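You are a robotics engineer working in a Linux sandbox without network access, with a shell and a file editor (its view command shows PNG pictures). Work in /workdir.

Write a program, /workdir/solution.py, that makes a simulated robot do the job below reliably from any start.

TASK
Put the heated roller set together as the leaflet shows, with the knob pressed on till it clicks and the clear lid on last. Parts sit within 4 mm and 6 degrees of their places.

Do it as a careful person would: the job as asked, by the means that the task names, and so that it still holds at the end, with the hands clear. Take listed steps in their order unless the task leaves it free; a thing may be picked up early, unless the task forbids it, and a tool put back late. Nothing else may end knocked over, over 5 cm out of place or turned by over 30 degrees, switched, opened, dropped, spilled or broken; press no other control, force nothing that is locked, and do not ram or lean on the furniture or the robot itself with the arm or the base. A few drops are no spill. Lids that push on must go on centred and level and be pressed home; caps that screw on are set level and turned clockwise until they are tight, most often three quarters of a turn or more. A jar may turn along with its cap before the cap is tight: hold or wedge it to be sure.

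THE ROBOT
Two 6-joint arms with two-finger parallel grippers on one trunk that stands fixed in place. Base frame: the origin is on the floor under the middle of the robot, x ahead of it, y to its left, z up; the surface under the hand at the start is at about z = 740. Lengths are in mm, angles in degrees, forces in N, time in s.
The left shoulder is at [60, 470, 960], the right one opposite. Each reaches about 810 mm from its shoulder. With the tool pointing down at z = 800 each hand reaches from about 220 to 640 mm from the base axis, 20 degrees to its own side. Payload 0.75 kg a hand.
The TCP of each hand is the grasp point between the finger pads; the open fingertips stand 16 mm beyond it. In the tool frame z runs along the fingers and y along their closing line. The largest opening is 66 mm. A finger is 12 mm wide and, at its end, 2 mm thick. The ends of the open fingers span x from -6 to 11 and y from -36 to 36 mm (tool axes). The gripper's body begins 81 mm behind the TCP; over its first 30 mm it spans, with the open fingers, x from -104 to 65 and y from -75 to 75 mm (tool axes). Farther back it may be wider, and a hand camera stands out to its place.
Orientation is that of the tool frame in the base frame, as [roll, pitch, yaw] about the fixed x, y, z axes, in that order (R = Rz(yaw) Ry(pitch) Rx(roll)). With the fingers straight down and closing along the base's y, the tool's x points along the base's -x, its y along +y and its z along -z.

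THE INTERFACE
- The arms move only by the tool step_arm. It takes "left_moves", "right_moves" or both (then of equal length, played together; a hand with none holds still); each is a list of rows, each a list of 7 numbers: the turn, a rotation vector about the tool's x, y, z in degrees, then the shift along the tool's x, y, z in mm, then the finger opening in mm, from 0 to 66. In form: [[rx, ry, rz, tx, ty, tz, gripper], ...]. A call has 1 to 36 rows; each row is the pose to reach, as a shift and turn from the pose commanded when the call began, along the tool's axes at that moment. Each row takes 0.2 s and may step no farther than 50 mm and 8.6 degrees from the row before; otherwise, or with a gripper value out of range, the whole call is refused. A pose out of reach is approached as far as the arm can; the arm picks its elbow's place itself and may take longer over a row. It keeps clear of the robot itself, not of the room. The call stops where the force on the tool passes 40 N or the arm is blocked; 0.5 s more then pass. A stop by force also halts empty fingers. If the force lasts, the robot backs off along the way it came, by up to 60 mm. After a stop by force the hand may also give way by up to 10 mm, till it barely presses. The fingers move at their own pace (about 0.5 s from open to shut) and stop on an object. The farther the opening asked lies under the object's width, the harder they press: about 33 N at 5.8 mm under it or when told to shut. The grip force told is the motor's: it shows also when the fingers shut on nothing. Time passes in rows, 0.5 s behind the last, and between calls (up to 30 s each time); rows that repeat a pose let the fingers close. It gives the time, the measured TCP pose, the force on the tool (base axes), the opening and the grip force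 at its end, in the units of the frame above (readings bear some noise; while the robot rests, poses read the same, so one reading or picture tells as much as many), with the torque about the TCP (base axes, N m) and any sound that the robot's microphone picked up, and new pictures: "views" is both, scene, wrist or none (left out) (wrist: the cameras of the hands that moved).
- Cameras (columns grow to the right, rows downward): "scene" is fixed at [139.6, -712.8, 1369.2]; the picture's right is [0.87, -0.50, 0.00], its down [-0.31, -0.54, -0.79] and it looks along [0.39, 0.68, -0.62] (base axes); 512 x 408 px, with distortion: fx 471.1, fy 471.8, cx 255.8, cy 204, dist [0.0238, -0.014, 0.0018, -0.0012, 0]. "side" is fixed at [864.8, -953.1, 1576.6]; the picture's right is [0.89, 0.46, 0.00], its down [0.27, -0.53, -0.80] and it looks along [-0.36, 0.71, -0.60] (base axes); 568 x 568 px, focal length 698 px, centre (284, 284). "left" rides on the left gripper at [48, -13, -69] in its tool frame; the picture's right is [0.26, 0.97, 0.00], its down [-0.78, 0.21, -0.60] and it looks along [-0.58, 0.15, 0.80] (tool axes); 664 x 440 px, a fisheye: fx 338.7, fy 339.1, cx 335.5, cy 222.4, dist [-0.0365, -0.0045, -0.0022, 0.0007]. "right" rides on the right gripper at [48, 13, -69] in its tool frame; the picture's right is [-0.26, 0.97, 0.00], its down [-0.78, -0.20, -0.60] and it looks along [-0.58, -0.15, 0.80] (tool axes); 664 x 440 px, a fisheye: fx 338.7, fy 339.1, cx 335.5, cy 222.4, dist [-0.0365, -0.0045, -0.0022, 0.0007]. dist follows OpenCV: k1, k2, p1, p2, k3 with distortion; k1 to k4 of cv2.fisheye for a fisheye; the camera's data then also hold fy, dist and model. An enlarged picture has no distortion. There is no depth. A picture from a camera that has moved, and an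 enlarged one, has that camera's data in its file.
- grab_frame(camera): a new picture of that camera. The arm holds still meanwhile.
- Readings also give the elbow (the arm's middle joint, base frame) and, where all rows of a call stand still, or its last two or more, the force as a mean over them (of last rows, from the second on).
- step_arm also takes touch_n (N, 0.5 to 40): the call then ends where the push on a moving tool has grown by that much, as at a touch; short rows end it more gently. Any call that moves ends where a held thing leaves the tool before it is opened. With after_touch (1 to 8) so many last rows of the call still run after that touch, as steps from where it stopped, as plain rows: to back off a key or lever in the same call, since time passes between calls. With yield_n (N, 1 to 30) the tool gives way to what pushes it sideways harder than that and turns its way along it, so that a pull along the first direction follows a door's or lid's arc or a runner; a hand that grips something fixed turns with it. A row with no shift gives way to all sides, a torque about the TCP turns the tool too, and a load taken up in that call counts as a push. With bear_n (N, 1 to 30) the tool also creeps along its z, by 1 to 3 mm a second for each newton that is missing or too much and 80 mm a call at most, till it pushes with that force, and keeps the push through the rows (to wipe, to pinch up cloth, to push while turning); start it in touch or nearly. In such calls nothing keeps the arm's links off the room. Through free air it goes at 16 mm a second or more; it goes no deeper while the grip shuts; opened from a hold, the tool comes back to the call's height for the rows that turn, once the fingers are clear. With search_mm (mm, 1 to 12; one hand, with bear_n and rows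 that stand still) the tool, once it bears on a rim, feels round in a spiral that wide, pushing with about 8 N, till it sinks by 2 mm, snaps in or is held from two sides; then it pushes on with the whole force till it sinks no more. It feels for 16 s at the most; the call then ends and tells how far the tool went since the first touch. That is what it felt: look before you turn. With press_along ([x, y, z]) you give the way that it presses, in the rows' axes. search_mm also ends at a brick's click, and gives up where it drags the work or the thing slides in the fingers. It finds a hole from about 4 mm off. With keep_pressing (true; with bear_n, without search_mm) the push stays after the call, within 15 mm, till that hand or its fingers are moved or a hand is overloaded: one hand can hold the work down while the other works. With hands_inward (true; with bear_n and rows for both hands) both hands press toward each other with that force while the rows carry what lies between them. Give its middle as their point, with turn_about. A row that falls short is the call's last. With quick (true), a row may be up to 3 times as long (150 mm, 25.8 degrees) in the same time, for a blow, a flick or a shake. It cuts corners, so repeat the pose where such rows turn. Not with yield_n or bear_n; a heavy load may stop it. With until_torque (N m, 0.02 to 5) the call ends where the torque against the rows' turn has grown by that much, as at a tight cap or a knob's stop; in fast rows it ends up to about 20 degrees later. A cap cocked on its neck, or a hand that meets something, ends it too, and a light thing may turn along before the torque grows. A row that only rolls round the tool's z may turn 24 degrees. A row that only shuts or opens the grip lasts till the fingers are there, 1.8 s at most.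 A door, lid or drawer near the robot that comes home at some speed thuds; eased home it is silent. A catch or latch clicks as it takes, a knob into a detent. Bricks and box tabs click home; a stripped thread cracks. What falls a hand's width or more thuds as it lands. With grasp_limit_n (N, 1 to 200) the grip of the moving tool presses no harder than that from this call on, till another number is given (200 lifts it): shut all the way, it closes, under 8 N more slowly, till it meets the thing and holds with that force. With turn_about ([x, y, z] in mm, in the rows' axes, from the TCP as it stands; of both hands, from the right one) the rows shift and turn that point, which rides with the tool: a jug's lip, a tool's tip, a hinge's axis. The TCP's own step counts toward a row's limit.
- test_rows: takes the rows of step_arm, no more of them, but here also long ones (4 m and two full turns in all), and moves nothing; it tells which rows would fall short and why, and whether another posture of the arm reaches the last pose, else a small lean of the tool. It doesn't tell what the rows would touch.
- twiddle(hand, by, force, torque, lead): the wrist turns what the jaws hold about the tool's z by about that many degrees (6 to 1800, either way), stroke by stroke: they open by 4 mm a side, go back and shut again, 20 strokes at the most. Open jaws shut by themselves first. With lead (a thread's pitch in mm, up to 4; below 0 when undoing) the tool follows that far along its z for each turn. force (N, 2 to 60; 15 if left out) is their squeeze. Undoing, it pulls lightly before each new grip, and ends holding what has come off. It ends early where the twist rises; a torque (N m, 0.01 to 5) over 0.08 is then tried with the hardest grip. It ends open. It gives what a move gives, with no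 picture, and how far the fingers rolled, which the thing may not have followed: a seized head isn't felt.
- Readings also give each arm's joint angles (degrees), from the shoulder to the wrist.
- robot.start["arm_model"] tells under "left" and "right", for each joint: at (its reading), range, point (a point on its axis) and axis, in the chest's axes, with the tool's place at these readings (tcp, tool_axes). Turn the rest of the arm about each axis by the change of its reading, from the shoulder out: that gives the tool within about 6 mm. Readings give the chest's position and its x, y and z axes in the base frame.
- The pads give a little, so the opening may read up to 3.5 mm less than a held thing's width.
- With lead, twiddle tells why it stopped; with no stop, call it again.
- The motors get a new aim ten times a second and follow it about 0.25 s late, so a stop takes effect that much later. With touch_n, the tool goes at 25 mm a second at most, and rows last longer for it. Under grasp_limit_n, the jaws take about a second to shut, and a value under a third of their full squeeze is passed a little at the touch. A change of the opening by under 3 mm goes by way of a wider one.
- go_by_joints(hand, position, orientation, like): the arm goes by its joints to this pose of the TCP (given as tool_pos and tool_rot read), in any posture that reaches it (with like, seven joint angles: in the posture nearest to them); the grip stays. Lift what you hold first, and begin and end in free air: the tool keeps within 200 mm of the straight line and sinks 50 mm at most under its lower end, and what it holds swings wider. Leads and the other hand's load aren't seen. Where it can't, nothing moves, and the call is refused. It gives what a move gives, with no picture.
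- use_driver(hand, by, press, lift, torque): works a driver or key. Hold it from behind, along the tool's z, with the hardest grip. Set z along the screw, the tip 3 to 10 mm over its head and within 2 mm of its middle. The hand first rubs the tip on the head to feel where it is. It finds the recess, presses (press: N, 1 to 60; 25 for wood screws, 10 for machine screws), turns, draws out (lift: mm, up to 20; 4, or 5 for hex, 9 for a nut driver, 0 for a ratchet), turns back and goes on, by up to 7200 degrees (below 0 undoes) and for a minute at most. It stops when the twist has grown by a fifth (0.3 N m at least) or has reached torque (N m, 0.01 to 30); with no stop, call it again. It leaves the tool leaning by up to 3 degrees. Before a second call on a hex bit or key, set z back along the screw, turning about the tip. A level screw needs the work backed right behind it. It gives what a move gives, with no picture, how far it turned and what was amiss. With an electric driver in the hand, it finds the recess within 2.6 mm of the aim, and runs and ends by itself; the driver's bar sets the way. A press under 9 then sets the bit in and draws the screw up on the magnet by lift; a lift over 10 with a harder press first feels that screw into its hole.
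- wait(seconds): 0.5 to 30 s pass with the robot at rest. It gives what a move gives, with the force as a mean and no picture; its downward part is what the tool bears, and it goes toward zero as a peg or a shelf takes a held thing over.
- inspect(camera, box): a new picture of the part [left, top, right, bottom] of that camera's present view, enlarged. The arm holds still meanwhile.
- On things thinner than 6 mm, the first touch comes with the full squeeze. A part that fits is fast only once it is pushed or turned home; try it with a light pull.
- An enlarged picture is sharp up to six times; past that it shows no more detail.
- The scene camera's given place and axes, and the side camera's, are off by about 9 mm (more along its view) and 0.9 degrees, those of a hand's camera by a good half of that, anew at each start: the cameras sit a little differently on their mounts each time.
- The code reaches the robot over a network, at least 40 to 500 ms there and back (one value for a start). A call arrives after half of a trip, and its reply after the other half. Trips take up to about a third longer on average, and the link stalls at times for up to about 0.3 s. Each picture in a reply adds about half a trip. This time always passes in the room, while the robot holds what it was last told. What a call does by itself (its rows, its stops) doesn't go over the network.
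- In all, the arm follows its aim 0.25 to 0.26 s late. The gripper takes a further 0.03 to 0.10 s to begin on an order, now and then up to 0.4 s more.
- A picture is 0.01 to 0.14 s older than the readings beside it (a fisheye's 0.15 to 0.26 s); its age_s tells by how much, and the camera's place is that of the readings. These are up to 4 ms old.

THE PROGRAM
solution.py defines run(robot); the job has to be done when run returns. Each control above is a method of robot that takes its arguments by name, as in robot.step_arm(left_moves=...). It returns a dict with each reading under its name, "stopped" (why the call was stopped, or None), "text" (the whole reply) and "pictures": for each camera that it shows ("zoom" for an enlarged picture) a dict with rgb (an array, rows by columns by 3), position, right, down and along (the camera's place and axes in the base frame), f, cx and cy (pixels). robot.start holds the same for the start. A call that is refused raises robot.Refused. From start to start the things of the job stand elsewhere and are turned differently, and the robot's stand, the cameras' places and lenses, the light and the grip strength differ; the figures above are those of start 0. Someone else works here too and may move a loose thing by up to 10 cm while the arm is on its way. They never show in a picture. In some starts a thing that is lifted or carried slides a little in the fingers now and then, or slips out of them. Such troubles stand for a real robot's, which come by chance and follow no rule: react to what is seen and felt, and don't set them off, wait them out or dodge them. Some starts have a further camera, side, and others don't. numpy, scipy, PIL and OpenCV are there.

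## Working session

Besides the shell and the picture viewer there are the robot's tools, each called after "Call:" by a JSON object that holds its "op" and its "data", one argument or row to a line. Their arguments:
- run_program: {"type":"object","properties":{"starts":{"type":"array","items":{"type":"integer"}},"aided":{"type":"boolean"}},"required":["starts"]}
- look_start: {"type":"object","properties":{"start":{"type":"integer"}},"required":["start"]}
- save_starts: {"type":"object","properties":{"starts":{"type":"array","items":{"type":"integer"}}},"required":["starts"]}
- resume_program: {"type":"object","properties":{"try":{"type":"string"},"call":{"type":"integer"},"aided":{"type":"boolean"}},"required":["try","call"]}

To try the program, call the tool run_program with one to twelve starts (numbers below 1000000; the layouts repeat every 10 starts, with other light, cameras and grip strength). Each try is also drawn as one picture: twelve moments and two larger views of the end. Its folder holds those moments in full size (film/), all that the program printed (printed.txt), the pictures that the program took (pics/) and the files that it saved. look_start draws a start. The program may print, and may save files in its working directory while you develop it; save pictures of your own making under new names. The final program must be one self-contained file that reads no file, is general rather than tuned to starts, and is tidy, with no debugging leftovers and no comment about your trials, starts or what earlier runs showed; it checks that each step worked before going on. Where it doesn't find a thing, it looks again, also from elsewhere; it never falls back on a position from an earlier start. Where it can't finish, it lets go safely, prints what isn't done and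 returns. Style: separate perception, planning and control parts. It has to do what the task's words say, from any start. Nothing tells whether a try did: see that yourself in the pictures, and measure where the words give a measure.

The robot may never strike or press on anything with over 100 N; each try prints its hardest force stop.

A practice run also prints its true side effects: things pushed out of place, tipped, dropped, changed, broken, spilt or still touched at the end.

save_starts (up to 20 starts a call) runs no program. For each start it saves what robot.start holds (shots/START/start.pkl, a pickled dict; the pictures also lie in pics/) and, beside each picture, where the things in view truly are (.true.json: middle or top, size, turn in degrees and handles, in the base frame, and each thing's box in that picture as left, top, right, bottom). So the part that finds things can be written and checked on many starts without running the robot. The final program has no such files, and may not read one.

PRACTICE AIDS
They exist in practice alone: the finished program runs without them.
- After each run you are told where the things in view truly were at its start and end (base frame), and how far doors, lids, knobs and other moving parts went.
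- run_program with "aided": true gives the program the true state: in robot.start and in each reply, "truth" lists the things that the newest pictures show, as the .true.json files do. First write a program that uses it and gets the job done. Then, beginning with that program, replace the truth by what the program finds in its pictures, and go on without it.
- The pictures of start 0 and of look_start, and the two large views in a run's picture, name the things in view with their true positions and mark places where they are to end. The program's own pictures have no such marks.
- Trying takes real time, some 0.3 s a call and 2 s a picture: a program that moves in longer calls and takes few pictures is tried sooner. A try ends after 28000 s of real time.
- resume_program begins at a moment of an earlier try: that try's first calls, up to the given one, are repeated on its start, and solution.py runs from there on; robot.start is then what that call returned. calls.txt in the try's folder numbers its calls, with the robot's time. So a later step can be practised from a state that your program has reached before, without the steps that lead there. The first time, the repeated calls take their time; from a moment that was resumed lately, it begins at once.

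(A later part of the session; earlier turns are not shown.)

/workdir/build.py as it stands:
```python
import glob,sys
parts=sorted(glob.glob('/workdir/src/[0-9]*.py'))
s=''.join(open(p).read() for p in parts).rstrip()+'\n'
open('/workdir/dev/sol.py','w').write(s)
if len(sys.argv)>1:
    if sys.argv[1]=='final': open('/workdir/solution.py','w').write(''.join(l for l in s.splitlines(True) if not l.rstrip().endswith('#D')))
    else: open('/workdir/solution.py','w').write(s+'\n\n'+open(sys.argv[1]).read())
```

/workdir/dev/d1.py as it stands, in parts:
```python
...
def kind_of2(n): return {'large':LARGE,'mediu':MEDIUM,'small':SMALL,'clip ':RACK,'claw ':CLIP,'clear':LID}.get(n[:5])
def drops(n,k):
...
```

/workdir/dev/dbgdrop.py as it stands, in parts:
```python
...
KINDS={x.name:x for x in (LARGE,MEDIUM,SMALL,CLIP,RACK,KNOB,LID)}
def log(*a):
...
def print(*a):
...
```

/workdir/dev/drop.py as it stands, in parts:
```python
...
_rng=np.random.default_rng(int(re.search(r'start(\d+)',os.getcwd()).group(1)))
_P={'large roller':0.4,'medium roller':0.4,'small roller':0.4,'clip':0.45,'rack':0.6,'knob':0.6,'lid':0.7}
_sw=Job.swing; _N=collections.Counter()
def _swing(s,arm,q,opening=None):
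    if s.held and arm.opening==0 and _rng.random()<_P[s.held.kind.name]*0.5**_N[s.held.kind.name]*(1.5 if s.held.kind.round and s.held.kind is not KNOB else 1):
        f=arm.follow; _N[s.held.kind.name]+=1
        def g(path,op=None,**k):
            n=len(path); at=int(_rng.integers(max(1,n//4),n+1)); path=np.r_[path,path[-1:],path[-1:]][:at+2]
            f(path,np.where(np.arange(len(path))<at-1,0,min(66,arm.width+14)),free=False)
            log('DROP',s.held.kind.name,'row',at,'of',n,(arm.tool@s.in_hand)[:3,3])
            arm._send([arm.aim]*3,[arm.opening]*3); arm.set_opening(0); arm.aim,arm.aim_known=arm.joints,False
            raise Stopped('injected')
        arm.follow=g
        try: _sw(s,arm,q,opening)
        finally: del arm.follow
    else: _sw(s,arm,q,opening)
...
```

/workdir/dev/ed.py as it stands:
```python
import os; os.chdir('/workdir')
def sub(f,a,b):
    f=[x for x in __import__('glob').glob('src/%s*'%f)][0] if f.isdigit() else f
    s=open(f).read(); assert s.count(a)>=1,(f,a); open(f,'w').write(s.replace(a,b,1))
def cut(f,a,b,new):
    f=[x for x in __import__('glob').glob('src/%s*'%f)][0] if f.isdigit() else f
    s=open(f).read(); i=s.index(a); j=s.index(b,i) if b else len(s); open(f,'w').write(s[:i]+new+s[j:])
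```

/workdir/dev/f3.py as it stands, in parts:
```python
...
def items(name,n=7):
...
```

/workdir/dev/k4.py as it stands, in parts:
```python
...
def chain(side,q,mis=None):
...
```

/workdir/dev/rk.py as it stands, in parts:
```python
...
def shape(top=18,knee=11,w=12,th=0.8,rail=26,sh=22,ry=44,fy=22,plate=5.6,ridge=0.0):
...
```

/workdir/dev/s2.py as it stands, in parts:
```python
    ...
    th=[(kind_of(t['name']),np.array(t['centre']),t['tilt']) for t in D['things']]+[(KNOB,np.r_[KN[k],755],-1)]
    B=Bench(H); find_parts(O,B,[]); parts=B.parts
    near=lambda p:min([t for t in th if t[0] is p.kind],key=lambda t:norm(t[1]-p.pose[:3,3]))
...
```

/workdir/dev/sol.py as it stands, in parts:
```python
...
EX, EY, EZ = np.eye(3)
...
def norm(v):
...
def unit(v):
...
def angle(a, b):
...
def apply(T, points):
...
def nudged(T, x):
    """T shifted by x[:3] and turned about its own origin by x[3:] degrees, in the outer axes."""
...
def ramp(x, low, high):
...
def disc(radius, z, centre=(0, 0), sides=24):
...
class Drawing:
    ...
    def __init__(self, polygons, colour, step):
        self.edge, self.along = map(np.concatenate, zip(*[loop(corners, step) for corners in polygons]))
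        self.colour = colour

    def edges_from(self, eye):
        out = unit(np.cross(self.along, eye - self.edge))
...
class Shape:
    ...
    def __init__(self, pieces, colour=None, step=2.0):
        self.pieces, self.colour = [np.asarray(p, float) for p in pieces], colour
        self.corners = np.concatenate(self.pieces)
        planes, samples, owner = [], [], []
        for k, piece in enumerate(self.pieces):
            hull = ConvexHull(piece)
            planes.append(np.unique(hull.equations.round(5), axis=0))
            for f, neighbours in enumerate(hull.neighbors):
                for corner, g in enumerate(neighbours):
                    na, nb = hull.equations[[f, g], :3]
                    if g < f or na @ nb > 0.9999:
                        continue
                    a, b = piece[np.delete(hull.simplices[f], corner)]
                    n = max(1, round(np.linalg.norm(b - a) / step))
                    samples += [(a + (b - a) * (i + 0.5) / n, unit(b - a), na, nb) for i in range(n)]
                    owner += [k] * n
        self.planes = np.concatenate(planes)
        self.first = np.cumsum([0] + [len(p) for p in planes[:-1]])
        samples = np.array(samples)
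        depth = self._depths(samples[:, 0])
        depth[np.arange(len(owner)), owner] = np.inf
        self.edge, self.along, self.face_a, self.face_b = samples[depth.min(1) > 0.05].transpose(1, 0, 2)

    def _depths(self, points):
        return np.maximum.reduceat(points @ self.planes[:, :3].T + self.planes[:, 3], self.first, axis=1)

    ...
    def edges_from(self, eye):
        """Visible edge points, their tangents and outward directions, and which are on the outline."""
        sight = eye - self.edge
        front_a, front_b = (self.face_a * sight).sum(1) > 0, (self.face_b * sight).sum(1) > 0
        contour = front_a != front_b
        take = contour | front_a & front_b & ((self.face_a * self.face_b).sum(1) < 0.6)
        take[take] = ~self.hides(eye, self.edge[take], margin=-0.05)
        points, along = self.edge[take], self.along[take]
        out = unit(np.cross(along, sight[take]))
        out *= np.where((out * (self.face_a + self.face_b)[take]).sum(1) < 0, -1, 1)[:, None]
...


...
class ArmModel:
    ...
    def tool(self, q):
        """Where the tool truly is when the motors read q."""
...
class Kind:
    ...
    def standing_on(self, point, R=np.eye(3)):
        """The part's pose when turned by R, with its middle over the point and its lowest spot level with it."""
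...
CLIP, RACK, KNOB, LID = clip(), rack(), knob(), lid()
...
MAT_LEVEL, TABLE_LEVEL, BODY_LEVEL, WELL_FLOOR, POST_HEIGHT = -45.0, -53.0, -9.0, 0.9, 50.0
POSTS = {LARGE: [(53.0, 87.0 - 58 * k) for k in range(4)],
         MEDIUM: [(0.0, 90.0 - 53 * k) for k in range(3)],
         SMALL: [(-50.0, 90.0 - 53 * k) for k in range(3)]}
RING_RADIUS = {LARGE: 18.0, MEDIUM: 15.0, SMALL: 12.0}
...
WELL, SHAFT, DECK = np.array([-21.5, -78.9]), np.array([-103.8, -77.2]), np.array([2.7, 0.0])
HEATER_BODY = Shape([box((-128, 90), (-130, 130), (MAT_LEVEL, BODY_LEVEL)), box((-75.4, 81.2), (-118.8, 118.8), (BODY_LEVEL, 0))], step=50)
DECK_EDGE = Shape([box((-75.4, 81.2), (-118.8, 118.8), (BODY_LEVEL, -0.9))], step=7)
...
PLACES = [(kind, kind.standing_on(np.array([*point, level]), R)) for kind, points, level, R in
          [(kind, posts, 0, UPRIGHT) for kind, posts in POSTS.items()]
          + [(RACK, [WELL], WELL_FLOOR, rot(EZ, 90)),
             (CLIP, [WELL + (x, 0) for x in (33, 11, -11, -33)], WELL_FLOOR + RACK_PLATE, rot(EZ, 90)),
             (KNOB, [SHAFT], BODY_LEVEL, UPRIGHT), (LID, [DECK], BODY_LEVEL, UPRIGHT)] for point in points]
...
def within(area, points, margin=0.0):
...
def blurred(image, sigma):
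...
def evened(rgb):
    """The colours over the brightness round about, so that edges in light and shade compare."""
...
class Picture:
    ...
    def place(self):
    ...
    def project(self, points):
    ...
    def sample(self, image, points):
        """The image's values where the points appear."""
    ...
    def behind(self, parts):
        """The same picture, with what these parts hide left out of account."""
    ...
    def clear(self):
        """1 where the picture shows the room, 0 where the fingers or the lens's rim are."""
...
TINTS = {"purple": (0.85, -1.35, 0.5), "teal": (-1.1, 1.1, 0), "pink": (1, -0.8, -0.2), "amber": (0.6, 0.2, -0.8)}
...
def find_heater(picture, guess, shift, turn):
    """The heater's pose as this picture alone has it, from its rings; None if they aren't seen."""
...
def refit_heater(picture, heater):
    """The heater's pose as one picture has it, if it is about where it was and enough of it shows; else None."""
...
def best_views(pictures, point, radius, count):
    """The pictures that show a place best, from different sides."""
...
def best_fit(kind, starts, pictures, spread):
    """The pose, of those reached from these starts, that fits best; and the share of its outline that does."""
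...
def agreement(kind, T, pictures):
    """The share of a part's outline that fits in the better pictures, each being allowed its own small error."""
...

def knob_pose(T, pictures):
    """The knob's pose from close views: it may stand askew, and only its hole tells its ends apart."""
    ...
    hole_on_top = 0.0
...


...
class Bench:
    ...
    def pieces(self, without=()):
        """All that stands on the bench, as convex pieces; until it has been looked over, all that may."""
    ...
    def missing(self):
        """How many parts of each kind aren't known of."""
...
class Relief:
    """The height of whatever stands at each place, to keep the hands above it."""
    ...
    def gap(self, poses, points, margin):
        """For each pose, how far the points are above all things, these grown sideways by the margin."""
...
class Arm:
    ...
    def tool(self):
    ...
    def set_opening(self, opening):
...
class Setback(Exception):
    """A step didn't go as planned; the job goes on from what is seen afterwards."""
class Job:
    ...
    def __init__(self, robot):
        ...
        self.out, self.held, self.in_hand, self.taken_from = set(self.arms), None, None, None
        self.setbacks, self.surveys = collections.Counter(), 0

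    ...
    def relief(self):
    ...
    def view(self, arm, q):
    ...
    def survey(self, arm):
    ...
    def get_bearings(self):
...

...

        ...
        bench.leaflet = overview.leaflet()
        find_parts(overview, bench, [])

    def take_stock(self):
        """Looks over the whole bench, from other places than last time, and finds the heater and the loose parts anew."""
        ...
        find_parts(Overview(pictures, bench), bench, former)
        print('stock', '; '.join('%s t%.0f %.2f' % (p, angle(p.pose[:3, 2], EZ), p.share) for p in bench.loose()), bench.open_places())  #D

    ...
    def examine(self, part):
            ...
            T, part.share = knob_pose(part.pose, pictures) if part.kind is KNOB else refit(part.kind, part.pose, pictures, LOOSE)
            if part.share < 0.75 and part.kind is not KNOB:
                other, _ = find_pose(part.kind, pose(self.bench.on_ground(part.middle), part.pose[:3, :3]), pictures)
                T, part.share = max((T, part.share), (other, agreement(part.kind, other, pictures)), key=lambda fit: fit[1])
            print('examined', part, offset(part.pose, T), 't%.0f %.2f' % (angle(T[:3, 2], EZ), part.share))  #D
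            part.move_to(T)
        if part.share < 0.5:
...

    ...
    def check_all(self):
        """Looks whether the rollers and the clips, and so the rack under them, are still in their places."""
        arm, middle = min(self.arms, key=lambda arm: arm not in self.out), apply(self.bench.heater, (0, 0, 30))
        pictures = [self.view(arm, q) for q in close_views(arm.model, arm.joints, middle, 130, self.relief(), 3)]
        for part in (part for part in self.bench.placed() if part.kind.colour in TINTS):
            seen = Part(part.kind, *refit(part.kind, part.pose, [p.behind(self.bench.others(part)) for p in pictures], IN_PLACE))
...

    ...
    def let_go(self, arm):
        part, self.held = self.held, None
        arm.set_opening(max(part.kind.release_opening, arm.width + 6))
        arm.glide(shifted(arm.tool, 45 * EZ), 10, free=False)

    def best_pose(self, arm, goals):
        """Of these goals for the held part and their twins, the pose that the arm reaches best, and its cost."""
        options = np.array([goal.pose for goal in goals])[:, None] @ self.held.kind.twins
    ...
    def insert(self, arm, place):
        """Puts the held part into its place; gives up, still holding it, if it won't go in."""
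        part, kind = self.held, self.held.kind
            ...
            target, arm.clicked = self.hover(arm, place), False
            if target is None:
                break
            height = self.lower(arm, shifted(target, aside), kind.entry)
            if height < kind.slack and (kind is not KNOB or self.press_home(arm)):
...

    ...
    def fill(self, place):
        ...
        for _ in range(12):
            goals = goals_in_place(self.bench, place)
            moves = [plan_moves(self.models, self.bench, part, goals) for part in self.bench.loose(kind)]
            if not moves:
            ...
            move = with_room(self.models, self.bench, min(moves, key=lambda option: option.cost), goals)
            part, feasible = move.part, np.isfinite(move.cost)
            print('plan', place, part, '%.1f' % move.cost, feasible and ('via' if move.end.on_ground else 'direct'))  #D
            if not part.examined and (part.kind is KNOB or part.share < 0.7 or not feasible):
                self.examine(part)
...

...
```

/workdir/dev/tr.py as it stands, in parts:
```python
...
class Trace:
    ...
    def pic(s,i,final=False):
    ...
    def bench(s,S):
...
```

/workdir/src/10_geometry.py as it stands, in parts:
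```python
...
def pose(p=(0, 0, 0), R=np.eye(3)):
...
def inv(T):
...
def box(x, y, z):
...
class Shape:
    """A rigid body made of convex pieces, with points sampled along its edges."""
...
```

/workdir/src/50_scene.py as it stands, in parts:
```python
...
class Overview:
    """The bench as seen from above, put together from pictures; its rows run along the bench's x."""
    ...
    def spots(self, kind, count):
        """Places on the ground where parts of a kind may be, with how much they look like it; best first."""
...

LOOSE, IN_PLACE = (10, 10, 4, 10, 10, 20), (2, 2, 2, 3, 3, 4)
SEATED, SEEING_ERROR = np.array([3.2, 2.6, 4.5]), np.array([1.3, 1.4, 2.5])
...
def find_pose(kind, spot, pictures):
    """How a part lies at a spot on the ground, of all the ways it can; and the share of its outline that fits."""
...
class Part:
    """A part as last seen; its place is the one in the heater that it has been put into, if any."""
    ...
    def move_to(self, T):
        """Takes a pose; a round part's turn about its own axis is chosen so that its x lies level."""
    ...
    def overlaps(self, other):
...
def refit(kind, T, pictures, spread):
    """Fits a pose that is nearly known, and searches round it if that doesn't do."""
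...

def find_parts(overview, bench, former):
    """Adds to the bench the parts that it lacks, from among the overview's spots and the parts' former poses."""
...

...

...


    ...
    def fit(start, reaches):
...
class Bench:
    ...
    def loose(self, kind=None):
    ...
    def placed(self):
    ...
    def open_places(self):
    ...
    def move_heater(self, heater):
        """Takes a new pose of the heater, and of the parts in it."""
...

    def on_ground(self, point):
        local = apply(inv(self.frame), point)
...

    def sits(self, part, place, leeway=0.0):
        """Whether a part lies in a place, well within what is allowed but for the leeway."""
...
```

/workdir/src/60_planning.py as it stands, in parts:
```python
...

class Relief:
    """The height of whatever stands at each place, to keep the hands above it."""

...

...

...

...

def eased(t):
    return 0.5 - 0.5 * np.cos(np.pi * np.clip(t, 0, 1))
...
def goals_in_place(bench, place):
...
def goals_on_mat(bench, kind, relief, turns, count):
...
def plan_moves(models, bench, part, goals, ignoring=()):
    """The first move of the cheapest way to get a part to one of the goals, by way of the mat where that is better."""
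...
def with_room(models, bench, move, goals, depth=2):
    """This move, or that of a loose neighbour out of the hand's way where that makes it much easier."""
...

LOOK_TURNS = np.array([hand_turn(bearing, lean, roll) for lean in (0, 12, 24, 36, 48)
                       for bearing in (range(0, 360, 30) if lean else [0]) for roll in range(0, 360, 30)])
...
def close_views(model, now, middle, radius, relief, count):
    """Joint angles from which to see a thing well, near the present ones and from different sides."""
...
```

View /workdir/dev/m.png

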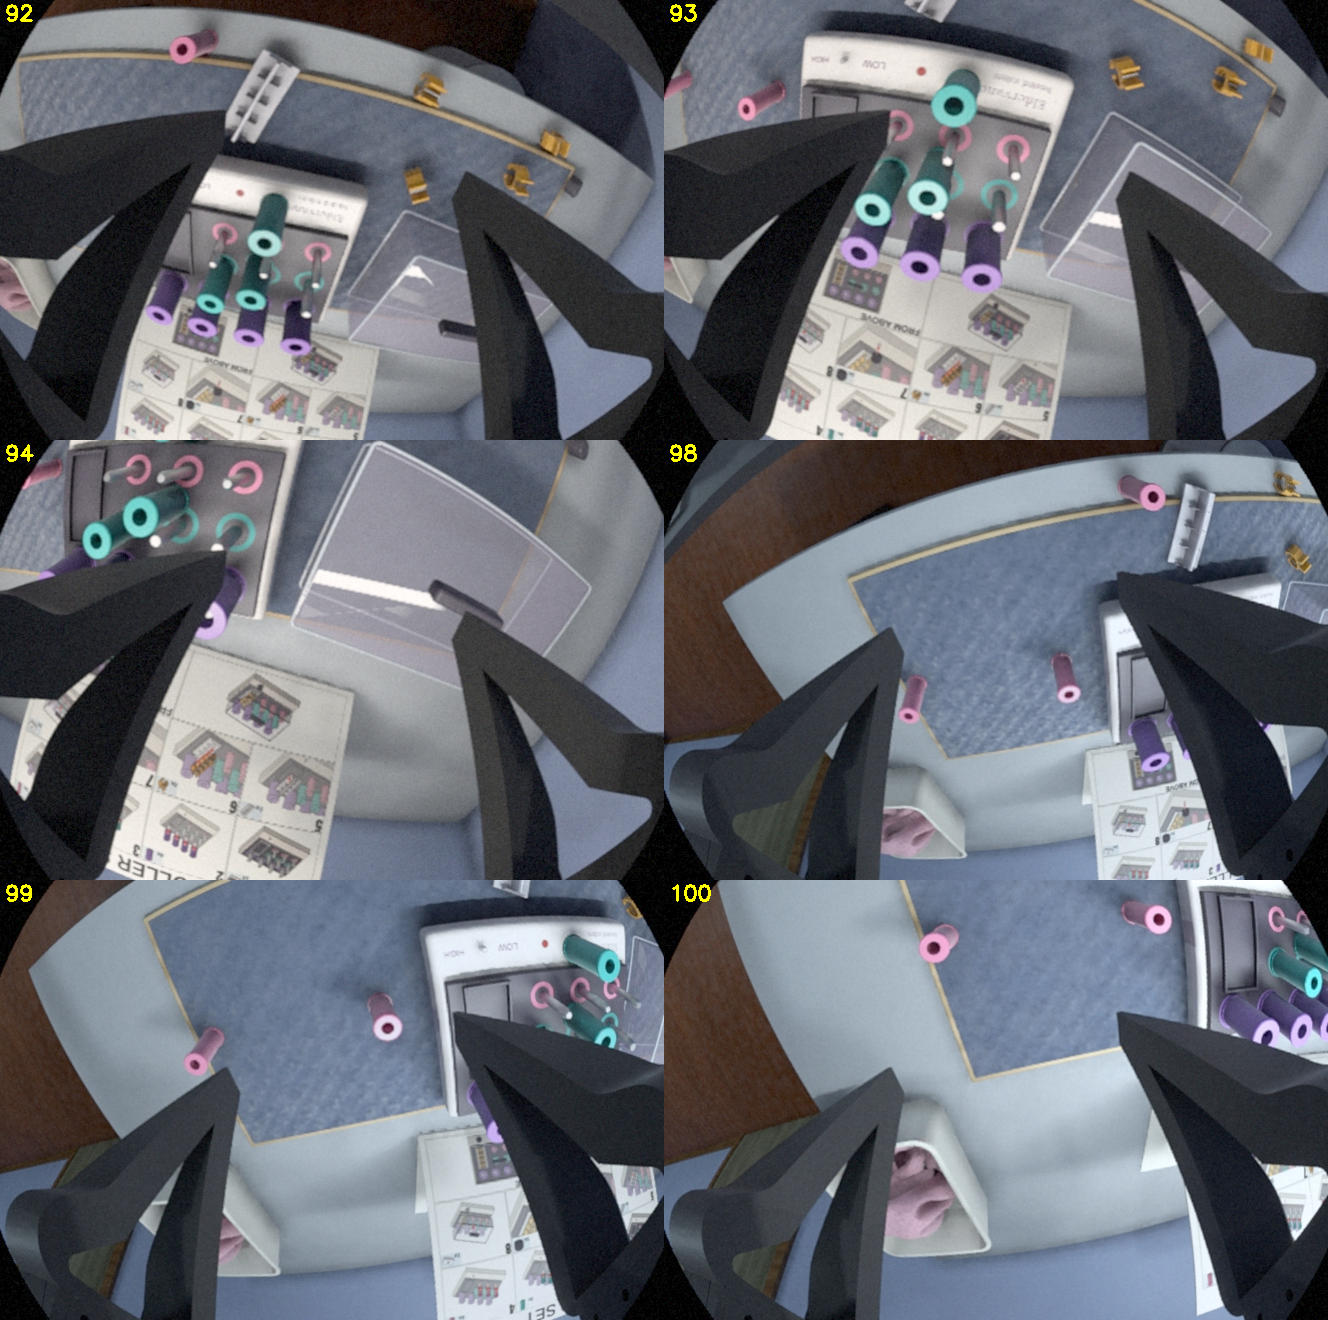

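```bash
cd /workdir; python3 - <<'E'
import sys; sys.path.insert(0,'/workdir/dev')
from ed import *
sub('10','''        self.colour = colour

    def edges_from''','''        self.colour, self.sharp = colour, np.ones(len(self.edge), bool)

    def edges_from''')
sub('10','''.transpose(1, 0, 2)

''','''.transpose(1, 0, 2)
        self.sharp = (self.face_a * self.face_b).sum(1) < 0.6

''')
sub('10','take = contour | front_a & front_b & ((self.face_a * self.face_b).sum(1) < 0.6)','take = contour | front_a & front_b & self.sharp')
sub('50','def knob_pose(','''def clues(picture, kind, bench):
    """What speaks for a lost part at each pixel: its colour, and edges by their direction; nothing on known things."""
    free = picture.clear.copy()
    known = [apply(part.pose, part.kind.shape.corners) for part in bench.parts if part.kind.colour in TINTS]
    for points in known + [apply(bench.heater, disc(RING_RADIUS[k] + 3, 0, post)) for k in POSTS for post in POSTS[k]]:
        cv2.fillConvexPoly(free, cv2.convexHull(picture.project(points).astype(np.int32)), 0)
    down, right = np.gradient(picture.evened.mean(-1))
    edges = (right + 1j * down) ** 2 / (right ** 2 + down ** 2 + 0.03 ** 2)
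    colour = ramp(picture.evened @ TINTS[kind.colour], 0.1, 0.3) - 0.3 if kind.colour in TINTS else 0 * right
    return blurred(np.dstack([colour, edges.real, edges.imag]) * cv2.erode(free, None, iterations=2)[..., None], 1.2)


def lost_poses(kind, lost_at, pictures, bench, relief, rng):
    """Poses in which a fallen part may lie: guesses round where it was lost, each bred toward the pictures' clues."""
    samples = np.concatenate([np.stack([f.edge, f.along], 1)[f.sharp] for f in kind.features])
    edge, along = rng.choice(samples, 70).transpose(1, 0, 2)
    maps = [clues(picture, kind, bench) for picture in pictures]

    def worth(poses):
        turns, middles, total = poses[..., :3, :3].swapaxes(-1, -2), poses[..., None, :3, 3], 0.0
        points, inner, tips = (local @ turns + middles for local in (edge, 0.85 * edge, edge + along))
        for picture, clue in zip(pictures, maps):
            across = unit(picture.project(tips) - picture.project(points)) @ (1j, -1)
            lines = picture.sample(clue, points) @ (0, 1, -1j)
            total = total + (picture.sample(clue, inner)[..., 0] + (lines * across ** 2).real).mean(-1)
        return total

    widths = np.exp(rng.uniform(np.log((8, 5)), np.log((200, 120)), (20000, 2)))
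    poses = nudged(lost_at, rng.normal(size=(len(widths), 6)) * np.repeat(widths, 3, 1))
    poses[:, 2, 3] -= relief.gap(poses, kind.shape.edge[::len(kind.shape.edge) // 80 + 1], 0)
    poses = poses[np.argsort(-worth(poses))[:80]]
    for step in (8, 8, 6, 6, 4, 4, 3, 2):
        steps = rng.normal(size=(len(poses), 40, 6)) * step * np.repeat([0.7, 45 / kind.radius], 3)
        young = nudged(poses[:, None], steps * np.linspace(0, 1.3, 40)[:, None])
        poses = young[np.arange(len(poses)), worth(young).argmax(1)]
    return poses[np.argsort(-worth(poses))[:40]]


def knob_pose(''')
E
python3 build.py; cd dev; export OMP_NUM_THREADS=1; cat > d2.py <<'E'
from d1 import *
import sys
np.set_printoptions(suppress=True,precision=1)
def cases(n,k):
    t,D=drops(n,k); seen=set()
    for d in D:
        if d['p1'] in seen or d['p1']>=len(t.pics): continue
        seen.add(d['p1'])
        B,M=t.bench(t.pics[d['p1']]['state']); Sd=t.pics[d['p0']-1]['state']
        kind=[K for K in KINDS.values() if K.name.startswith(d['kind'])][0]
        if not B.missing()[kind]: continue
        P=[t.pic(i) for i in range(d['p0'],d['p1'])]
        c=t.calls[d['c0']-1]; side='left' if 'left_moves' in c[1] else 'right'
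        q=np.delete(np.array(c[2][side+'_joint angles'],float),2); lost=M[side=='right'].tool(q)@Sd['in_hand']
        th={}
        for c in t.calls[d['c0']+3:d['c1']]:
            for x in c[2].get('truth') or []: th[tuple(np.round(np.array(x['centre'])/6))]=x
        yield d,kind,B,P,lost,[x for x in th.values() if kind_of2(x['name']) is kind]
if __name__=='__main__':
  ims=[]
  for k in map(int,sys.argv[2:]):
    for d,kind,B,P,lost,th in cases(int(sys.argv[1]),k):
        t0=time.time(); rng=np.random.default_rng(0); V=[p.behind(B.parts) for p in P]
        views=best_views(V,apply(B.heater,(0,0,20)),90,6)
        c=lost_poses(kind,lost,views,B,Relief(B.pieces()),rng); t1=time.time()
        v2=best_views(V,c[0][:3,3],0.6*kind.radius,5)
        if not v2: print(k,d['p1'],kind.name,'no views'); continue
        T,sh=best_fit(kind,c,v2,(10,10,10,20,20,20))
        un=[x for x in th if all(p.kind is not kind or norm(p.middle-x['centre'])>18 for p in B.parts)]
        print(k,d['p1'],kind.name[:5],len(views),len(v2),T[:3,3].round(),'t%.0f %.2f %.2f'%(angle(T[:3,2],EZ),sh,agreement(kind,T,v2)),'| %.1f %.1f'%(t1-t0,time.time()-t1),[(x['centre'],x['tilt']) for x in un][:3],flush=True)
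E
(timeout 570 python3 d2.py 22 0 4 9 > /tmp/h0.txt 2>&1 &  timeout 570 python3 d2.py 22 7 2 1 > /tmp/h1.txt 2>&1; wait); cat /tmp/h0.txt /tmp/h1.txt | cut -c1-200
```

```text
0 110 large 6 4 [614. 155. 823.] t176 0.59 0.64 | 6.0 1.8 [([620.0, 156.0, 824.0], 180)]
0 164 mediu 3 3 [535.  89. 823.] t13 0.36 0.38 | 3.0 1.3 [([531.0, 85.0, 808.0], 90)]
0 195 mediu 2 5 [521.  86. 806.] t89 0.62 0.70 | 2.3 2.2 [([526.0, 86.0, 808.0], 90), ([543.0, 129.0, 846.0], 73)]
0 340 rack 6 5 [541. -13. 807.] t5 0.86 0.89 | 5.8 3.1 [([545.0, -13.0, 806.0], 0)]
4 98 mediu 2 5 [529.  77. 807.] t90 0.67 0.72 | 2.3 2.3 [([530.0, 75.0, 808.0], 90)]
4 194 small 2 3 [456.  40. 815.] t0 0.95 0.95 | 2.3 1.4 [([457.0, 39.0, 815.0], 0)]
4 284 clip 2 4 [493.  27. 803.] t91 0.81 0.90 | 2.0 2.0 [([494.0, 25.0, 802.0], 90)]
9 83 mediu 3 2 [485. 104. 814.] t1 0.92 0.95 | 3.0 0.8 [([472.0, 101.0, 815.0], 0)]
9 104 mediu 2 5 [484. 104. 814.] t1 0.78 0.88 | 2.1 2.1 [([472.0, 101.0, 815.0], 0), ([545.0, 96.0, 824.0], 0)]
9 255 rack 3 5 [348.  64. 787.] t39 0.55 0.27 | 3.2 2.6 [([532.0, 50.0, 868.0], 0)]
7 103 mediu 2 5 [539.  44. 822.] t1 0.84 0.85 | 2.4 2.1 [([541.0, 43.0, 824.0], 0)]
7 214 small 6 5 [477. 105. 801.] t79 0.94 0.96 | 5.6 2.3 [([480.0, 104.0, 802.0], 101)]
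7 228 small 2 1 [472. 109. 799.] t43 0.67 0.67 | 2.3 0.2 [([480.0, 104.0, 802.0], 101), ([558.0, -2.0, 810.0], 80)]
7 242 small 2 5 [ 412. -549.  766.] t41 0.29 0.33 | 2.2 2.1 [([480.0, 104.0, 802.0], 101), ([558.0, -2.0, 810.0], 80)]
7 268 small 6 5 [477. 103. 801.] t79 0.93 0.95 | 6.1 2.3 [([480.0, 103.0, 802.0], 101), ([558.0, -2.0, 810.0], 80)]
7 349 rack 6 5 [523. -23. 821.] t22 0.87 0.93 | 6.1 2.9 [([537.0, -14.0, 822.0], 22), ([523.0, -24.0, 827.0], 27), ([526.0, -25.0, 821.0], 21)]
2 65 large 3 3 [ 260. -123.  772.] t5 0.18 0.18 | 2.9 1.3 [([181.0, -65.0, 64.0], 90)]
2 89 large 2 5 [546.  34. 824.] t0 0.70 0.74 | 2.2 2.0 [([181.0, -65.0, 64.0], 90), ([548.0, 33.0, 824.0], 0)]
2 227 mediu 3 4 [575.   6. 833.] t26 0.31 0.41 | 3.1 1.6 [([574.0, 15.0, 831.0], 1)]
2 261 mediu 1 4 [319. 245. 765.] t55 0.35 0.25 | 1.2 1.5 [([591.0, 19.0, 826.0], 42)]
2 307 small 3 3 [267. 137. 775.] t6 0.25 0.25 | 3.3 1.3 [([182.0, -1.0, 58.0], 90)]
2 394 rack 3 3 [533.  59. 855.] t36 0.62 0.65 | 3.2 1.6 [([548.0, 60.0, 834.0], 66)]
1 47 large 6 2 [567.  -1. 814.] t82 0.84 0.85 | 5.7 0.9 [([570.0, -1.0, 815.0], 98)]
1 61 large 3 4 [562.  -8. 832.] t38 0.31 0.34 | 3.1 1.6 [([620.0, -19.0, 824.0], 0), ([555.0, -19.0, 811.0], 90)]
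1 93 large 2 5 [596.  95. 849.] t54 0.69 0.17 | 2.2 1.7 [([642.0, -10.0, 824.0], 0), ([592.0, -6.0, 824.0], 0), ([586.0, -11.0, 824.0], 0)]
1 285 mediu 6 5 [598.  35. 827.] t20 0.74 0.82 | 6.1 2.1 [([602.0, 37.0, 827.0], 21)]
1 299 mediu 3 4 [598.  36. 827.] t20 0.65 0.77 | 3.3 1.5 [([602.0, 37.0, 827.0], 21)]
1 395 small 2 1 [504.  -6. 799.] t90 0.92 0.93 | 2.2 0.4 [([508.0, -6.0, 797.0], 89)]
1 409 small 3 4 [505.  -6. 795.] t91 0.83 0.85 | 2.9 1.6 [([552.0, 23.0, 824.0], 1), ([508.0, -6.0, 797.0], 89)]
1 431 small 5 5 [550.  21. 824.] t1 0.87 0.88 | 4.7 1.9 [([552.0, 23.0, 824.0], 1), ([508.0, -6.0, 797.0], 89)]
1 451 small 2 1 [505.  -6. 797.] t90 0.99 0.97 | 2.0 0.3 [([555.0, 21.0, 824.0], 1), ([508.0, -6.0, 797.0], 89)]
1 517 small 3 4 [508.  27. 814.] t1 0.73 0.74 | 2.7 1.3 [([510.0, 28.0, 816.0], 179), ([561.0, 18.0, 824.0], 1), ([514.0, -11.0, 797.0], 89)]
1 711 rack 2 5 [598. -87. 795.] t40 0.49 0.55 | 2.0 2.1 [([607.0, -99.0, 780.0], 33)]
```

```bash
cd /workdir; python3 - <<'E'
import sys; sys.path.insert(0,'/workdir/dev')
from ed import *
s=open('src/60_planning.py').read(); i=s.index('class Relief'); j=s.index('def eased'); relief=s[i:j]
open('src/60_planning.py','w').write(s[:i]+s[j:]); open('src/10_geometry.py','a').write(relief)
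sub('10','"""The height of whatever stands at each place, to keep the hands above it."""','"""The height of whatever stands at each place."""')
cut('50','def find_parts(','def knob_pose(','''def clues(picture, kind, heater):
    """What speaks for a lost part at each pixel: its colour where no known thing has one, and edges by their direction."""
    free = picture.clear.copy()
    known = [apply(part.pose, part.kind.shape.corners) for part in picture.screens if part.kind.colour in TINTS]
    for points in known + [apply(heater, disc(RING_RADIUS[k] + 3, 0, post)) for k in POSTS for post in POSTS[k]]:
        cv2.fillConvexPoly(free, cv2.convexHull(picture.project(points).astype(np.int32)), 0)
    colour = ramp(picture.evened @ TINTS[kind.colour], 0.1, 0.3) - 0.3 if kind.colour in TINTS else 0.0
    down, right = np.gradient(picture.evened.mean(-1))
    edges = picture.clear * (right + 1j * down) ** 2 / (right ** 2 + down ** 2 + 0.03 ** 2)
    return blurred(np.dstack([colour * cv2.erode(free, None, iterations=2), edges.real, edges.imag]), 1.2)


def find_fallen(kind, near, pictures, heater, relief):
    """The pose of a part that may lie anyhow and on anything, and the share of its outline that fits.

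    Guesses round the given pose are laid on the relief, and the best are bred toward the pictures' clues.
    """
    rng = np.random.default_rng(near.view(np.uint32))
    edge, along = rng.choice(np.concatenate([np.stack([f.edge, f.along], 1)[f.sharp] for f in kind.features]), 70).swapaxes(0, 1)
    maps = [clues(picture, kind, heater) for picture in pictures]

    def worth(poses):
        turns, middles, total = poses[..., :3, :3].swapaxes(-1, -2), poses[..., None, :3, 3], 0.0
        points, inner, tips = (local @ turns + middles for local in (edge, 0.85 * edge, edge + along))
        for picture, clue in zip(pictures, maps):
            across = unit(picture.project(tips) - picture.project(points)) @ (1j, -1)
            lines = picture.sample(clue, points) @ (0, 1, -1j)
            total = total + (picture.sample(clue, inner)[..., 0] + (lines * across ** 2).real).mean(-1)
        return total

    widths = np.exp(rng.uniform(np.log((8, 5)), np.log((200, 120)), (20000, 2)))
    poses = nudged(near, rng.normal(size=(len(widths), 6)) * np.repeat(widths, 3, 1))
    poses[:, 2, 3] -= relief.gap(poses, edge, 0)
    poses = poses[np.argsort(-worth(poses))[:80]]
    for step in (8, 8, 6, 6, 4, 4, 3, 2):
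        steps = rng.normal(size=(len(poses), 40, 6)) * step * np.repeat([0.7, 45 / kind.radius], 3)
        young = nudged(poses[:, None], steps * np.linspace(0, 1.3, 40)[:, None])
        poses = young[np.arange(len(poses)), worth(young).argmax(1)]
    T, _ = best_fit(kind, poses[np.argsort(-worth(poses))[:40]], pictures, ANYHOW)
    return T, agreement(kind, T, pictures)


def find_parts(overview, bench, former=(), lost_at=None):
    """Adds to the bench the parts that it lacks: where they were, in open places, at the overview's spots or fallen."""
    for kind, count in bench.missing().items():
        views, found = [picture.behind(bench.parts) for picture in overview.pictures], []
        places = [place for place in bench.open_places() if PLACES[place][0] is kind and kind is not KNOB]

        def consider(part, bonus):
            doubts = sum(other.kind is kind and norm(other.middle - part.middle) < 10 for other in bench.doubted)
            worth = part.share + bonus - 0.1 * doubts
            rivals = [entry for entry in found if entry[1].overlaps(part)]
            if not any(part.overlaps(other) for other in bench.parts) and all(worth > entry[0] for entry in rivals):
                found[:] = [entry for entry in found if entry not in rivals] + [(worth, part)]

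        def lacking():
            return count - sum(worth > 0.95 for worth, _ in found)

        for old in (part for part in former if part.kind is kind and count):
            pictures = best_views(views, old.middle, 0.6 * kind.radius, 5)
            consider(Part(kind, *refit(kind, old.pose, pictures, LOOSE)) if pictures else Part(kind, old.pose, 0.65), 0.06)
        for score, spot in overview.spots(kind, count + 4) if count else []:
            pictures = best_views(views, spot[:3, 3], 0.6 * kind.radius, 5)
            if score > 0.15 and pictures and lacking() > 0:
                consider(Part(kind, *find_pose(kind, spot, pictures)), 0.3 * score)
        if lost_at is not None and lacking() > 0:
            for T in map(bench.pose_of, places if kind.colour in TINTS else []):
                consider(Part(kind, *refit(kind, T, best_views(views, T[:3, 3], 0.6 * kind.radius, 4), IN_PLACE)), 0.15)
            for _ in range(lacking()):
                known = bench.parts + [part for worth, part in found if worth > 0.8]
                pictures = [picture.behind(known) for picture in best_views(views, apply(bench.heater, 20 * EZ), 90, 6)]
                if pictures:
                    consider(Part(kind, *find_fallen(kind, lost_at, pictures, bench.heater, Relief(bench.pieces()))), 0.15)
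        for part in [part for worth, part in sorted(found, key=lambda entry: -entry[0])[:count] if worth > 0.7]:
            part.place = next((place for place in places if bench.sits(part, place, SEEING_ERROR)), None)
            bench.parts.append(part)


''')
sub('50','LOOSE, IN_PLACE = (10, 10, 4, 10, 10, 20), (2, 2, 2, 3, 3, 4)','ANYHOW, LOOSE, IN_PLACE = (10, 10, 10, 20, 20, 20), (10, 10, 4, 10, 10, 20), (2, 2, 2, 3, 3, 4)')
sub('50','''    def on_ground(self''','''    def strays(self):
        """The loose parts that lie on the heater or lean on it."""
        lifted = [apply(inv(self.heater) @ part.pose, part.kind.shape.edge) for part in self.loose()]
        return [part for part, points in zip(self.loose(), lifted) if (within(HEATER_PLAN, points, 6) & (points[:, 2] > BODY_LEVEL - 5)).any()]

    def on_ground(self''')
sub('30','HEATER_BODY = Shape([box((-128, 90), (-130, 130), (MAT_LEVEL, BODY_LEVEL)),','HEATER_PLAN = np.array([[-128, 90], [-130, 130]])\nHEATER_BODY = Shape([box(*HEATER_PLAN, (MAT_LEVEL, BODY_LEVEL)),')
sub('80','find_parts(overview, bench, [])','find_parts(overview, bench)')
sub('80','self.setbacks, self.surveys = collections.Counter(), 0','self.setbacks, self.surveys, self.lost_at = collections.Counter(), 0, self.bench.heater')
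cut('80','    def take_stock','        print(\'stock\'','''    def heater_views(self, arm, radius):
        """Pictures from three sides of what lies within the radius of the deck's middle."""
        middle = apply(self.bench.heater, 30 * EZ)
        return [self.view(arm, q) for q in close_views(arm.model, arm.joints, middle, radius, self.relief(), 3)]

    def take_stock(self):
        """Looks over the whole bench, from other places than last time, and finds the heater and the loose parts anew."""
        self.surveys += 1
        bench, former, pictures = self.bench, self.bench.loose(), []
        for arm in sorted(self.arms, key=lambda arm: arm not in self.out):
            pictures += self.heater_views(arm, 200) + self.survey(arm)
        views = [picture.behind(bench.parts) for picture in best_views(pictures, bench.heater[:3, 3], 100, 3)]
        sightings = itertools.chain((refit_heater(picture, bench.heater) for picture in views),
                                    (find_heater(picture, bench.heater, 120, 30) for picture in views))
        bench.move_heater(next((T for T in sightings if T is not None), bench.heater))
        bench.parts = bench.placed()
        find_parts(Overview(pictures, bench), bench, former, self.lost_at)
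''')
cut('80','''            if part.share < 0.75 and part.kind is not KNOB:''',"            print('examined'",'''            if part.share < 0.75 and part.kind is not KNOB:
                lying, _ = find_pose(part.kind, pose(self.bench.on_ground(part.middle), part.pose[:3, :3]), pictures)
                fallen = find_fallen(part.kind, T, pictures, self.bench.heater, Relief(self.bench.pieces(without=[part])))
                T, part.share = max((T, part.share), (lying, agreement(part.kind, lying, pictures)), fallen, key=lambda fit: fit[1])
''')
cut('80','''        arm, middle = min(self.arms, key=lambda arm: arm not in self.out), apply''','        for part in (part for','''        pictures = self.heater_views(min(self.arms, key=lambda arm: arm not in self.out), 130)
''')
sub('80','''        part, self.held = self.held, None
        arm.set_opening(max(''','''        part, self.held, self.lost_at = self.held, None, self.held.pose
        arm.set_opening(max(''')
sub('80','''                part, self.held = self.held, None
                part.move_to(part.kind.standing_on(self.bench.on_ground((arm.tool @ self.in_hand)[:3, 3]), part.pose[:3, :3]))
''','''                self.bench.parts.remove(self.held)
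                self.held, self.lost_at = None, arm.tool @ self.in_hand
''')
sub('80','"""Puts the held part into its place; gives up, still holding it, if it won\'t go in."""','"""Puts the held part into its place; doesn\'t if it is held in a way that won\'t do."""')
sub('80','''            if target is None:
                break
            height''','''            if target is None:
                return False
            height''')
sub('80','''10, free=False)
        return False

    def set_down''','''10, free=False)
        raise Setback("the %s sticks above its place" % kind.name)

    def set_down''')
cut('80','            goals = goals_in_place(self.bench, place)\n            moves','            part, feasible','''            move = plan_next(self.models, self.bench, place)
            if move is None:
                raise Setback("no %s is to be seen" % kind.name)
''')
sub('80','(part.kind is KNOB or part.share < 0.7 or not feasible)','(part.kind is KNOB or part.share < 0.7 or part in self.bench.strays() or not feasible)')
sub('60','LOOK_TURNS =','''def plan_next(models, bench, place):
    """The next move toward filling a place, what has fallen on the heater coming first; None for want of a part."""
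    kind, options = PLACES[place][0], []
    for part in bench.strays() or bench.loose(kind):
        goals = goals_in_place(bench, place)
        if part.kind is not kind or bench.strays()[1:]:
            goals = goals_on_mat(bench, part.kind, Relief(bench.pieces(without=[part])), part.kind.uprights, 10)
        options.append((plan_moves(models, bench, part, goals), goals))
    return with_room(models, bench, *min(options, key=lambda option: option[0].cost)) if options else None


LOOK_TURNS =''')
E
python3 build.py; grep -n "rng\b" src/50_scene.py | head -3; cd dev; export OMP_NUM_THREADS=1; sed -i 's/find_parts(O,B,\[\])/find_parts(O,B)/' s2.py; cat > d2.py <<'E'
from d1 import *
import sys
np.set_printoptions(suppress=True,precision=1)
def cases(n,k):
    t,D=drops(n,k); seen=set()
    for d in D:
        if d['p1'] in seen or d['p1']>=len(t.pics): continue
        seen.add(d['p1'])
        B,M=t.bench(t.pics[d['p1']-1]['state']); B.heater=t.pics[d['p1']]['state']['heater']; Sd=t.pics[d['p0']-1]['state']
        kind=[K for K in KINDS.values() if K.name.startswith(d['kind'])][0]
        P=[t.pic(i) for i in range(d['p0'],d['p1'])]
        c=t.calls[d['c0']-1]; side='left' if 'left_moves' in c[1] else 'right'
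        q=np.delete(np.array(c[2][side+'_joint angles'],float),2); lost=M[side=='right'].tool(q)@Sd['in_hand']
        th={}
        for c in t.calls[d['c0']+3:d['c1']]:
            for x in c[2].get('truth') or []: th[tuple(np.round(np.array(x['centre'])/6))]=x
        yield d,kind,B,P,lost,list(th.values())
if __name__=='__main__':
  for k in sys.argv[2:]:
    k,*only=map(int,k.split(':'))
    for d,kind,B,P,lost,th in cases(int(sys.argv[1]),k):
        if only and d['p1'] not in only: continue
        t0=time.time(); former=B.loose(); B.parts=B.placed(); old=list(B.parts)
        find_parts(Overview(P,B),B,former,lost); line=[]
        for p in B.parts:
            if p in old: continue
            c=[(norm(p.middle-x['centre']),x) for x in th if kind_of2(x['name']) is p.kind]; e,x=min(c,key=lambda a:a[0]) if c else (-1,None)
            if e>16 or p in B.strays() or p.place is not None or p.share<0.65 or p.kind is KNOB and kind is KNOB: line.append('%s t%.0f %.2f e%.0f t%s pl%s'%(p,angle(p.pose[:3,2],EZ),p.share,e,x and x['tilt'],p.place))
        print(k,d['p1'],kind.name[:5],'%.0fs'%(time.time()-t0),line,{a.name:b for a,b in B.missing().items() if b},flush=True)
E
(timeout 570 python3 d2.py 22 0:110:340 4:98:284 9:83:255 > /tmp/h0.txt 2>&1 &  timeout 570 python3 d2.py 22 7:103:214:349 2:89:394 1:47:711 > /tmp/h1.txt 2>&1; wait); cat /tmp/h0.txt /tmp/h1.txt | cut -c1-400
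```

```text
197:    rng = np.random.default_rng(near.view(np.uint32))
198:    edge, along = rng.choice(np.concatenate([np.stack([f.edge, f.along], 1)[f.sharp] for f in kind.features]), 70).swapaxes(0, 1)
210:    widths = np.exp(rng.uniform(np.log((8, 5)), np.log((200, 120)), (20000, 2)))
Traceback (most recent call last):
  File "/workdir/dev/d2.py", line 24, in <module>
    find_parts(Overview(P,B),B,former,lost); line=[]
    ~~~~~~~~~~^^^^^^^^^^^^^^^^^^^^^^^^^^^^^
  File "/workdir/dev/sol.py", line 954, in find_parts
    consider(Part(kind, *find_fallen(kind, lost_at, pictures, bench.heater, Relief(bench.pieces()))), 0.15)
                         ~~~~~~~~~~~^^^^^^^^^^^^^^^^^^^^^^^^^^^^^^^^^^^^^^^^^^^^^^^^^^^^^^^^^^^^^^^
  File "/workdir/dev/sol.py", line 899, in find_fallen
    rng = np.random.default_rng(near.view(np.uint32))
  File "numpy/random/_generator.pyx", line 5082, in numpy.random._generator.default_rng
  File "numpy/random/_pcg64.pyx", line 123, in numpy.random._pcg64.PCG64.__init__
  File "numpy/random/bit_generator.pyx", line 535, in numpy.random.bit_generator.BitGenerator.__init__
  File "numpy/random/bit_generator.pyx", line 315, in numpy.random.bit_generator.SeedSequence.__init__
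  File "numpy/random/bit_generator.pyx", line 400, in numpy.random.bit_generator.SeedSequence.get_assembled_entropy
ValueError: all the input arrays must have same number of dimensions, but the array at index 0 has 2 dimension(s) and the array at index 1 has 1 dimension(s)
Traceback (most recent call last):
  File "/workdir/dev/d2.py", line 24, in <module>
    find_parts(Overview(P,B),B,former,lost); line=[]
    ~~~~~~~~~~^^^^^^^^^^^^^^^^^^^^^^^^^^^^^
  File "/workdir/dev/sol.py", line 954, in find_parts
    consider(Part(kind, *find_fallen(kind, lost_at, pictures, bench.heater, Relief(bench.pieces()))), 0.15)
                         ~~~~~~~~~~~^^^^^^^^^^^^^^^^^^^^^^^^^^^^^^^^^^^^^^^^^^^^^^^^^^^^^^^^^^^^^^^
  File "/workdir/dev/sol.py", line 899, in find_fallen
    rng = np.random.default_rng(near.view(np.uint32))
  File "numpy/random/_generator.pyx", line 5082, in numpy.random._generator.default_rng
  File "numpy/random/_pcg64.pyx", line 123, in numpy.random._pcg64.PCG64.__init__
  File "numpy/random/bit_generator.pyx", line 535, in numpy.random.bit_generator.BitGenerator.__init__
  File "numpy/random/bit_generator.pyx", line 315, in numpy.random.bit_generator.SeedSequence.__init__
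  File "numpy/random/bit_generator.pyx", line 400, in numpy.random.bit_generator.SeedSequence.get_assembled_entropy
ValueError: all the input arrays must have same number of dimensions, but the array at index 0 has 2 dimension(s) and the array at index 1 has 1 dimension(s)
```

```bash
cd /workdir; python3 - <<'E'
import sys; sys.path.insert(0,'/workdir/dev')
from ed import *
sub('50','''    rng = np.random.default_rng(near.view(np.uint32))
    edge, along = rng.choice(''','''    edge, along = CHANCE.choice(''')
sub('50','rng.uniform','CHANCE.uniform'); sub('50','rng.normal','CHANCE.normal'); sub('50','rng.normal','CHANCE.normal')
sub('50','def clues(','CHANCE = np.random.default_rng(0)\n\n\ndef clues(')
E
python3 build.py; cd dev; export OMP_NUM_THREADS=1; (timeout 570 python3 d2.py 22 0:110:340 4:98:284 9:83:255 > /tmp/h0.txt 2>&1 &  timeout 570 python3 d2.py 22 7:103:214:349 2:89:394 1:47:711 > /tmp/h1.txt 2>&1; wait); cat /tmp/h0.txt /tmp/h1.txt | cut -c1-400
```

```text
0 110 large 33s ['large roller at [614 155 823] t3 0.65 e6 t180 pl0'] {}
0 340 rack 35s ['large roller at [617 154 823] t178 0.65 e3 t180 pl0', 'medium roller at [525  78 810] t90 0.94 e5 t90 plNone', 'rack at [541 -13 807] t2 0.90 e5 t0 pl10'] {'medium roller': 1}
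4 98 mediu 11s ['medium roller at [528  76 809] t90 0.73 e2 t90 plNone'] {}
4 284 clip 20s ['medium roller at [516  79 810] t90 0.83 e2 t90 plNone', 'small roller at [456  42 817] t0 0.83 e3 t0 plNone', 'clip at [493  27 804] t90 0.94 e3 t90 plNone'] {}
9 83 mediu 9s ['medium roller at [ 345 -358  769] t1 0.91 e17 t0 plNone', 'medium roller at [485 104 815] t0 0.63 e14 t0 plNone'] {}
9 255 rack 15s ['medium roller at [560 100 823] t7 0.74 e15 t0 plNone', 'medium roller at [486 104 814] t0 0.62 e14 t0 plNone', 'rack at [547  53 864] t2 0.82 e16 t0 plNone'] {}
7 103 mediu 8s ['medium roller at [536  54 820] t21 0.71 e12 t0 plNone'] {}
7 214 small 23s ['medium roller at [516  29 823] t1 0.93 e4 t0 plNone', 'small roller at [476 105 801] t101 0.94 e4 t101 plNone'] {}
7 349 rack 29s ['medium roller at [496  19 823] t1 0.91 e4 t0 plNone', 'small roller at [465  92 802] t78 0.92 e3 t101 plNone', 'rack at [523 -24 821] t21 0.92 e4 t21 plNone'] {'small roller': 1}
2 89 large 17s ['large roller at [547  35 822] t5 0.71 e3 t0 plNone'] {'large roller': 1, 'clip': 1}
2 394 rack 40s [] {'large roller': 2, 'medium roller': 1, 'small roller': 1, 'clip': 1, 'rack': 1}
1 47 large 41s ['large roller at [567  -2 814] t83 0.79 e3 t98 plNone'] {}
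1 711 rack 29s ['large roller at [526  -2 797] t10 0.65 e124 t80 plNone'] {'large roller': 1, 'medium roller': 1, 'small roller': 3}
```

```bash
cd /workdir; python3 - <<'E'
s=open('dev/drop.py').read()
s=s.replace("{'large roller':0.4,'medium roller':0.4,'small roller':0.4,'clip':0.45,'rack':0.6,'knob':0.6,'lid':0.7}","{'large roller':0.2,'medium roller':0.2,'small roller':0.2,'clip':0.35,'rack':0.5,'knob':0.5,'lid':0.7}").replace("*0.5**_N","*0.3**_N")
s=s.replace("at=int(_rng.integers(max(1,n//4),n+1))","at=int(_rng.integers(max(1,n//5),n))")
s=s.replace("if s.held and arm.opening==0 and","if s.held and arm.opening==0 and norm(arm.model.tool(q)[:3,3]-arm.tool[:3,3])>60 and")
open('dev/drop.py','w').write(s)
E
cat dev/dbg.py dev/drop.py > dev/dbgdrop.py; python3 build.py dev/dbgdrop.py
```

```text
(no output)
```

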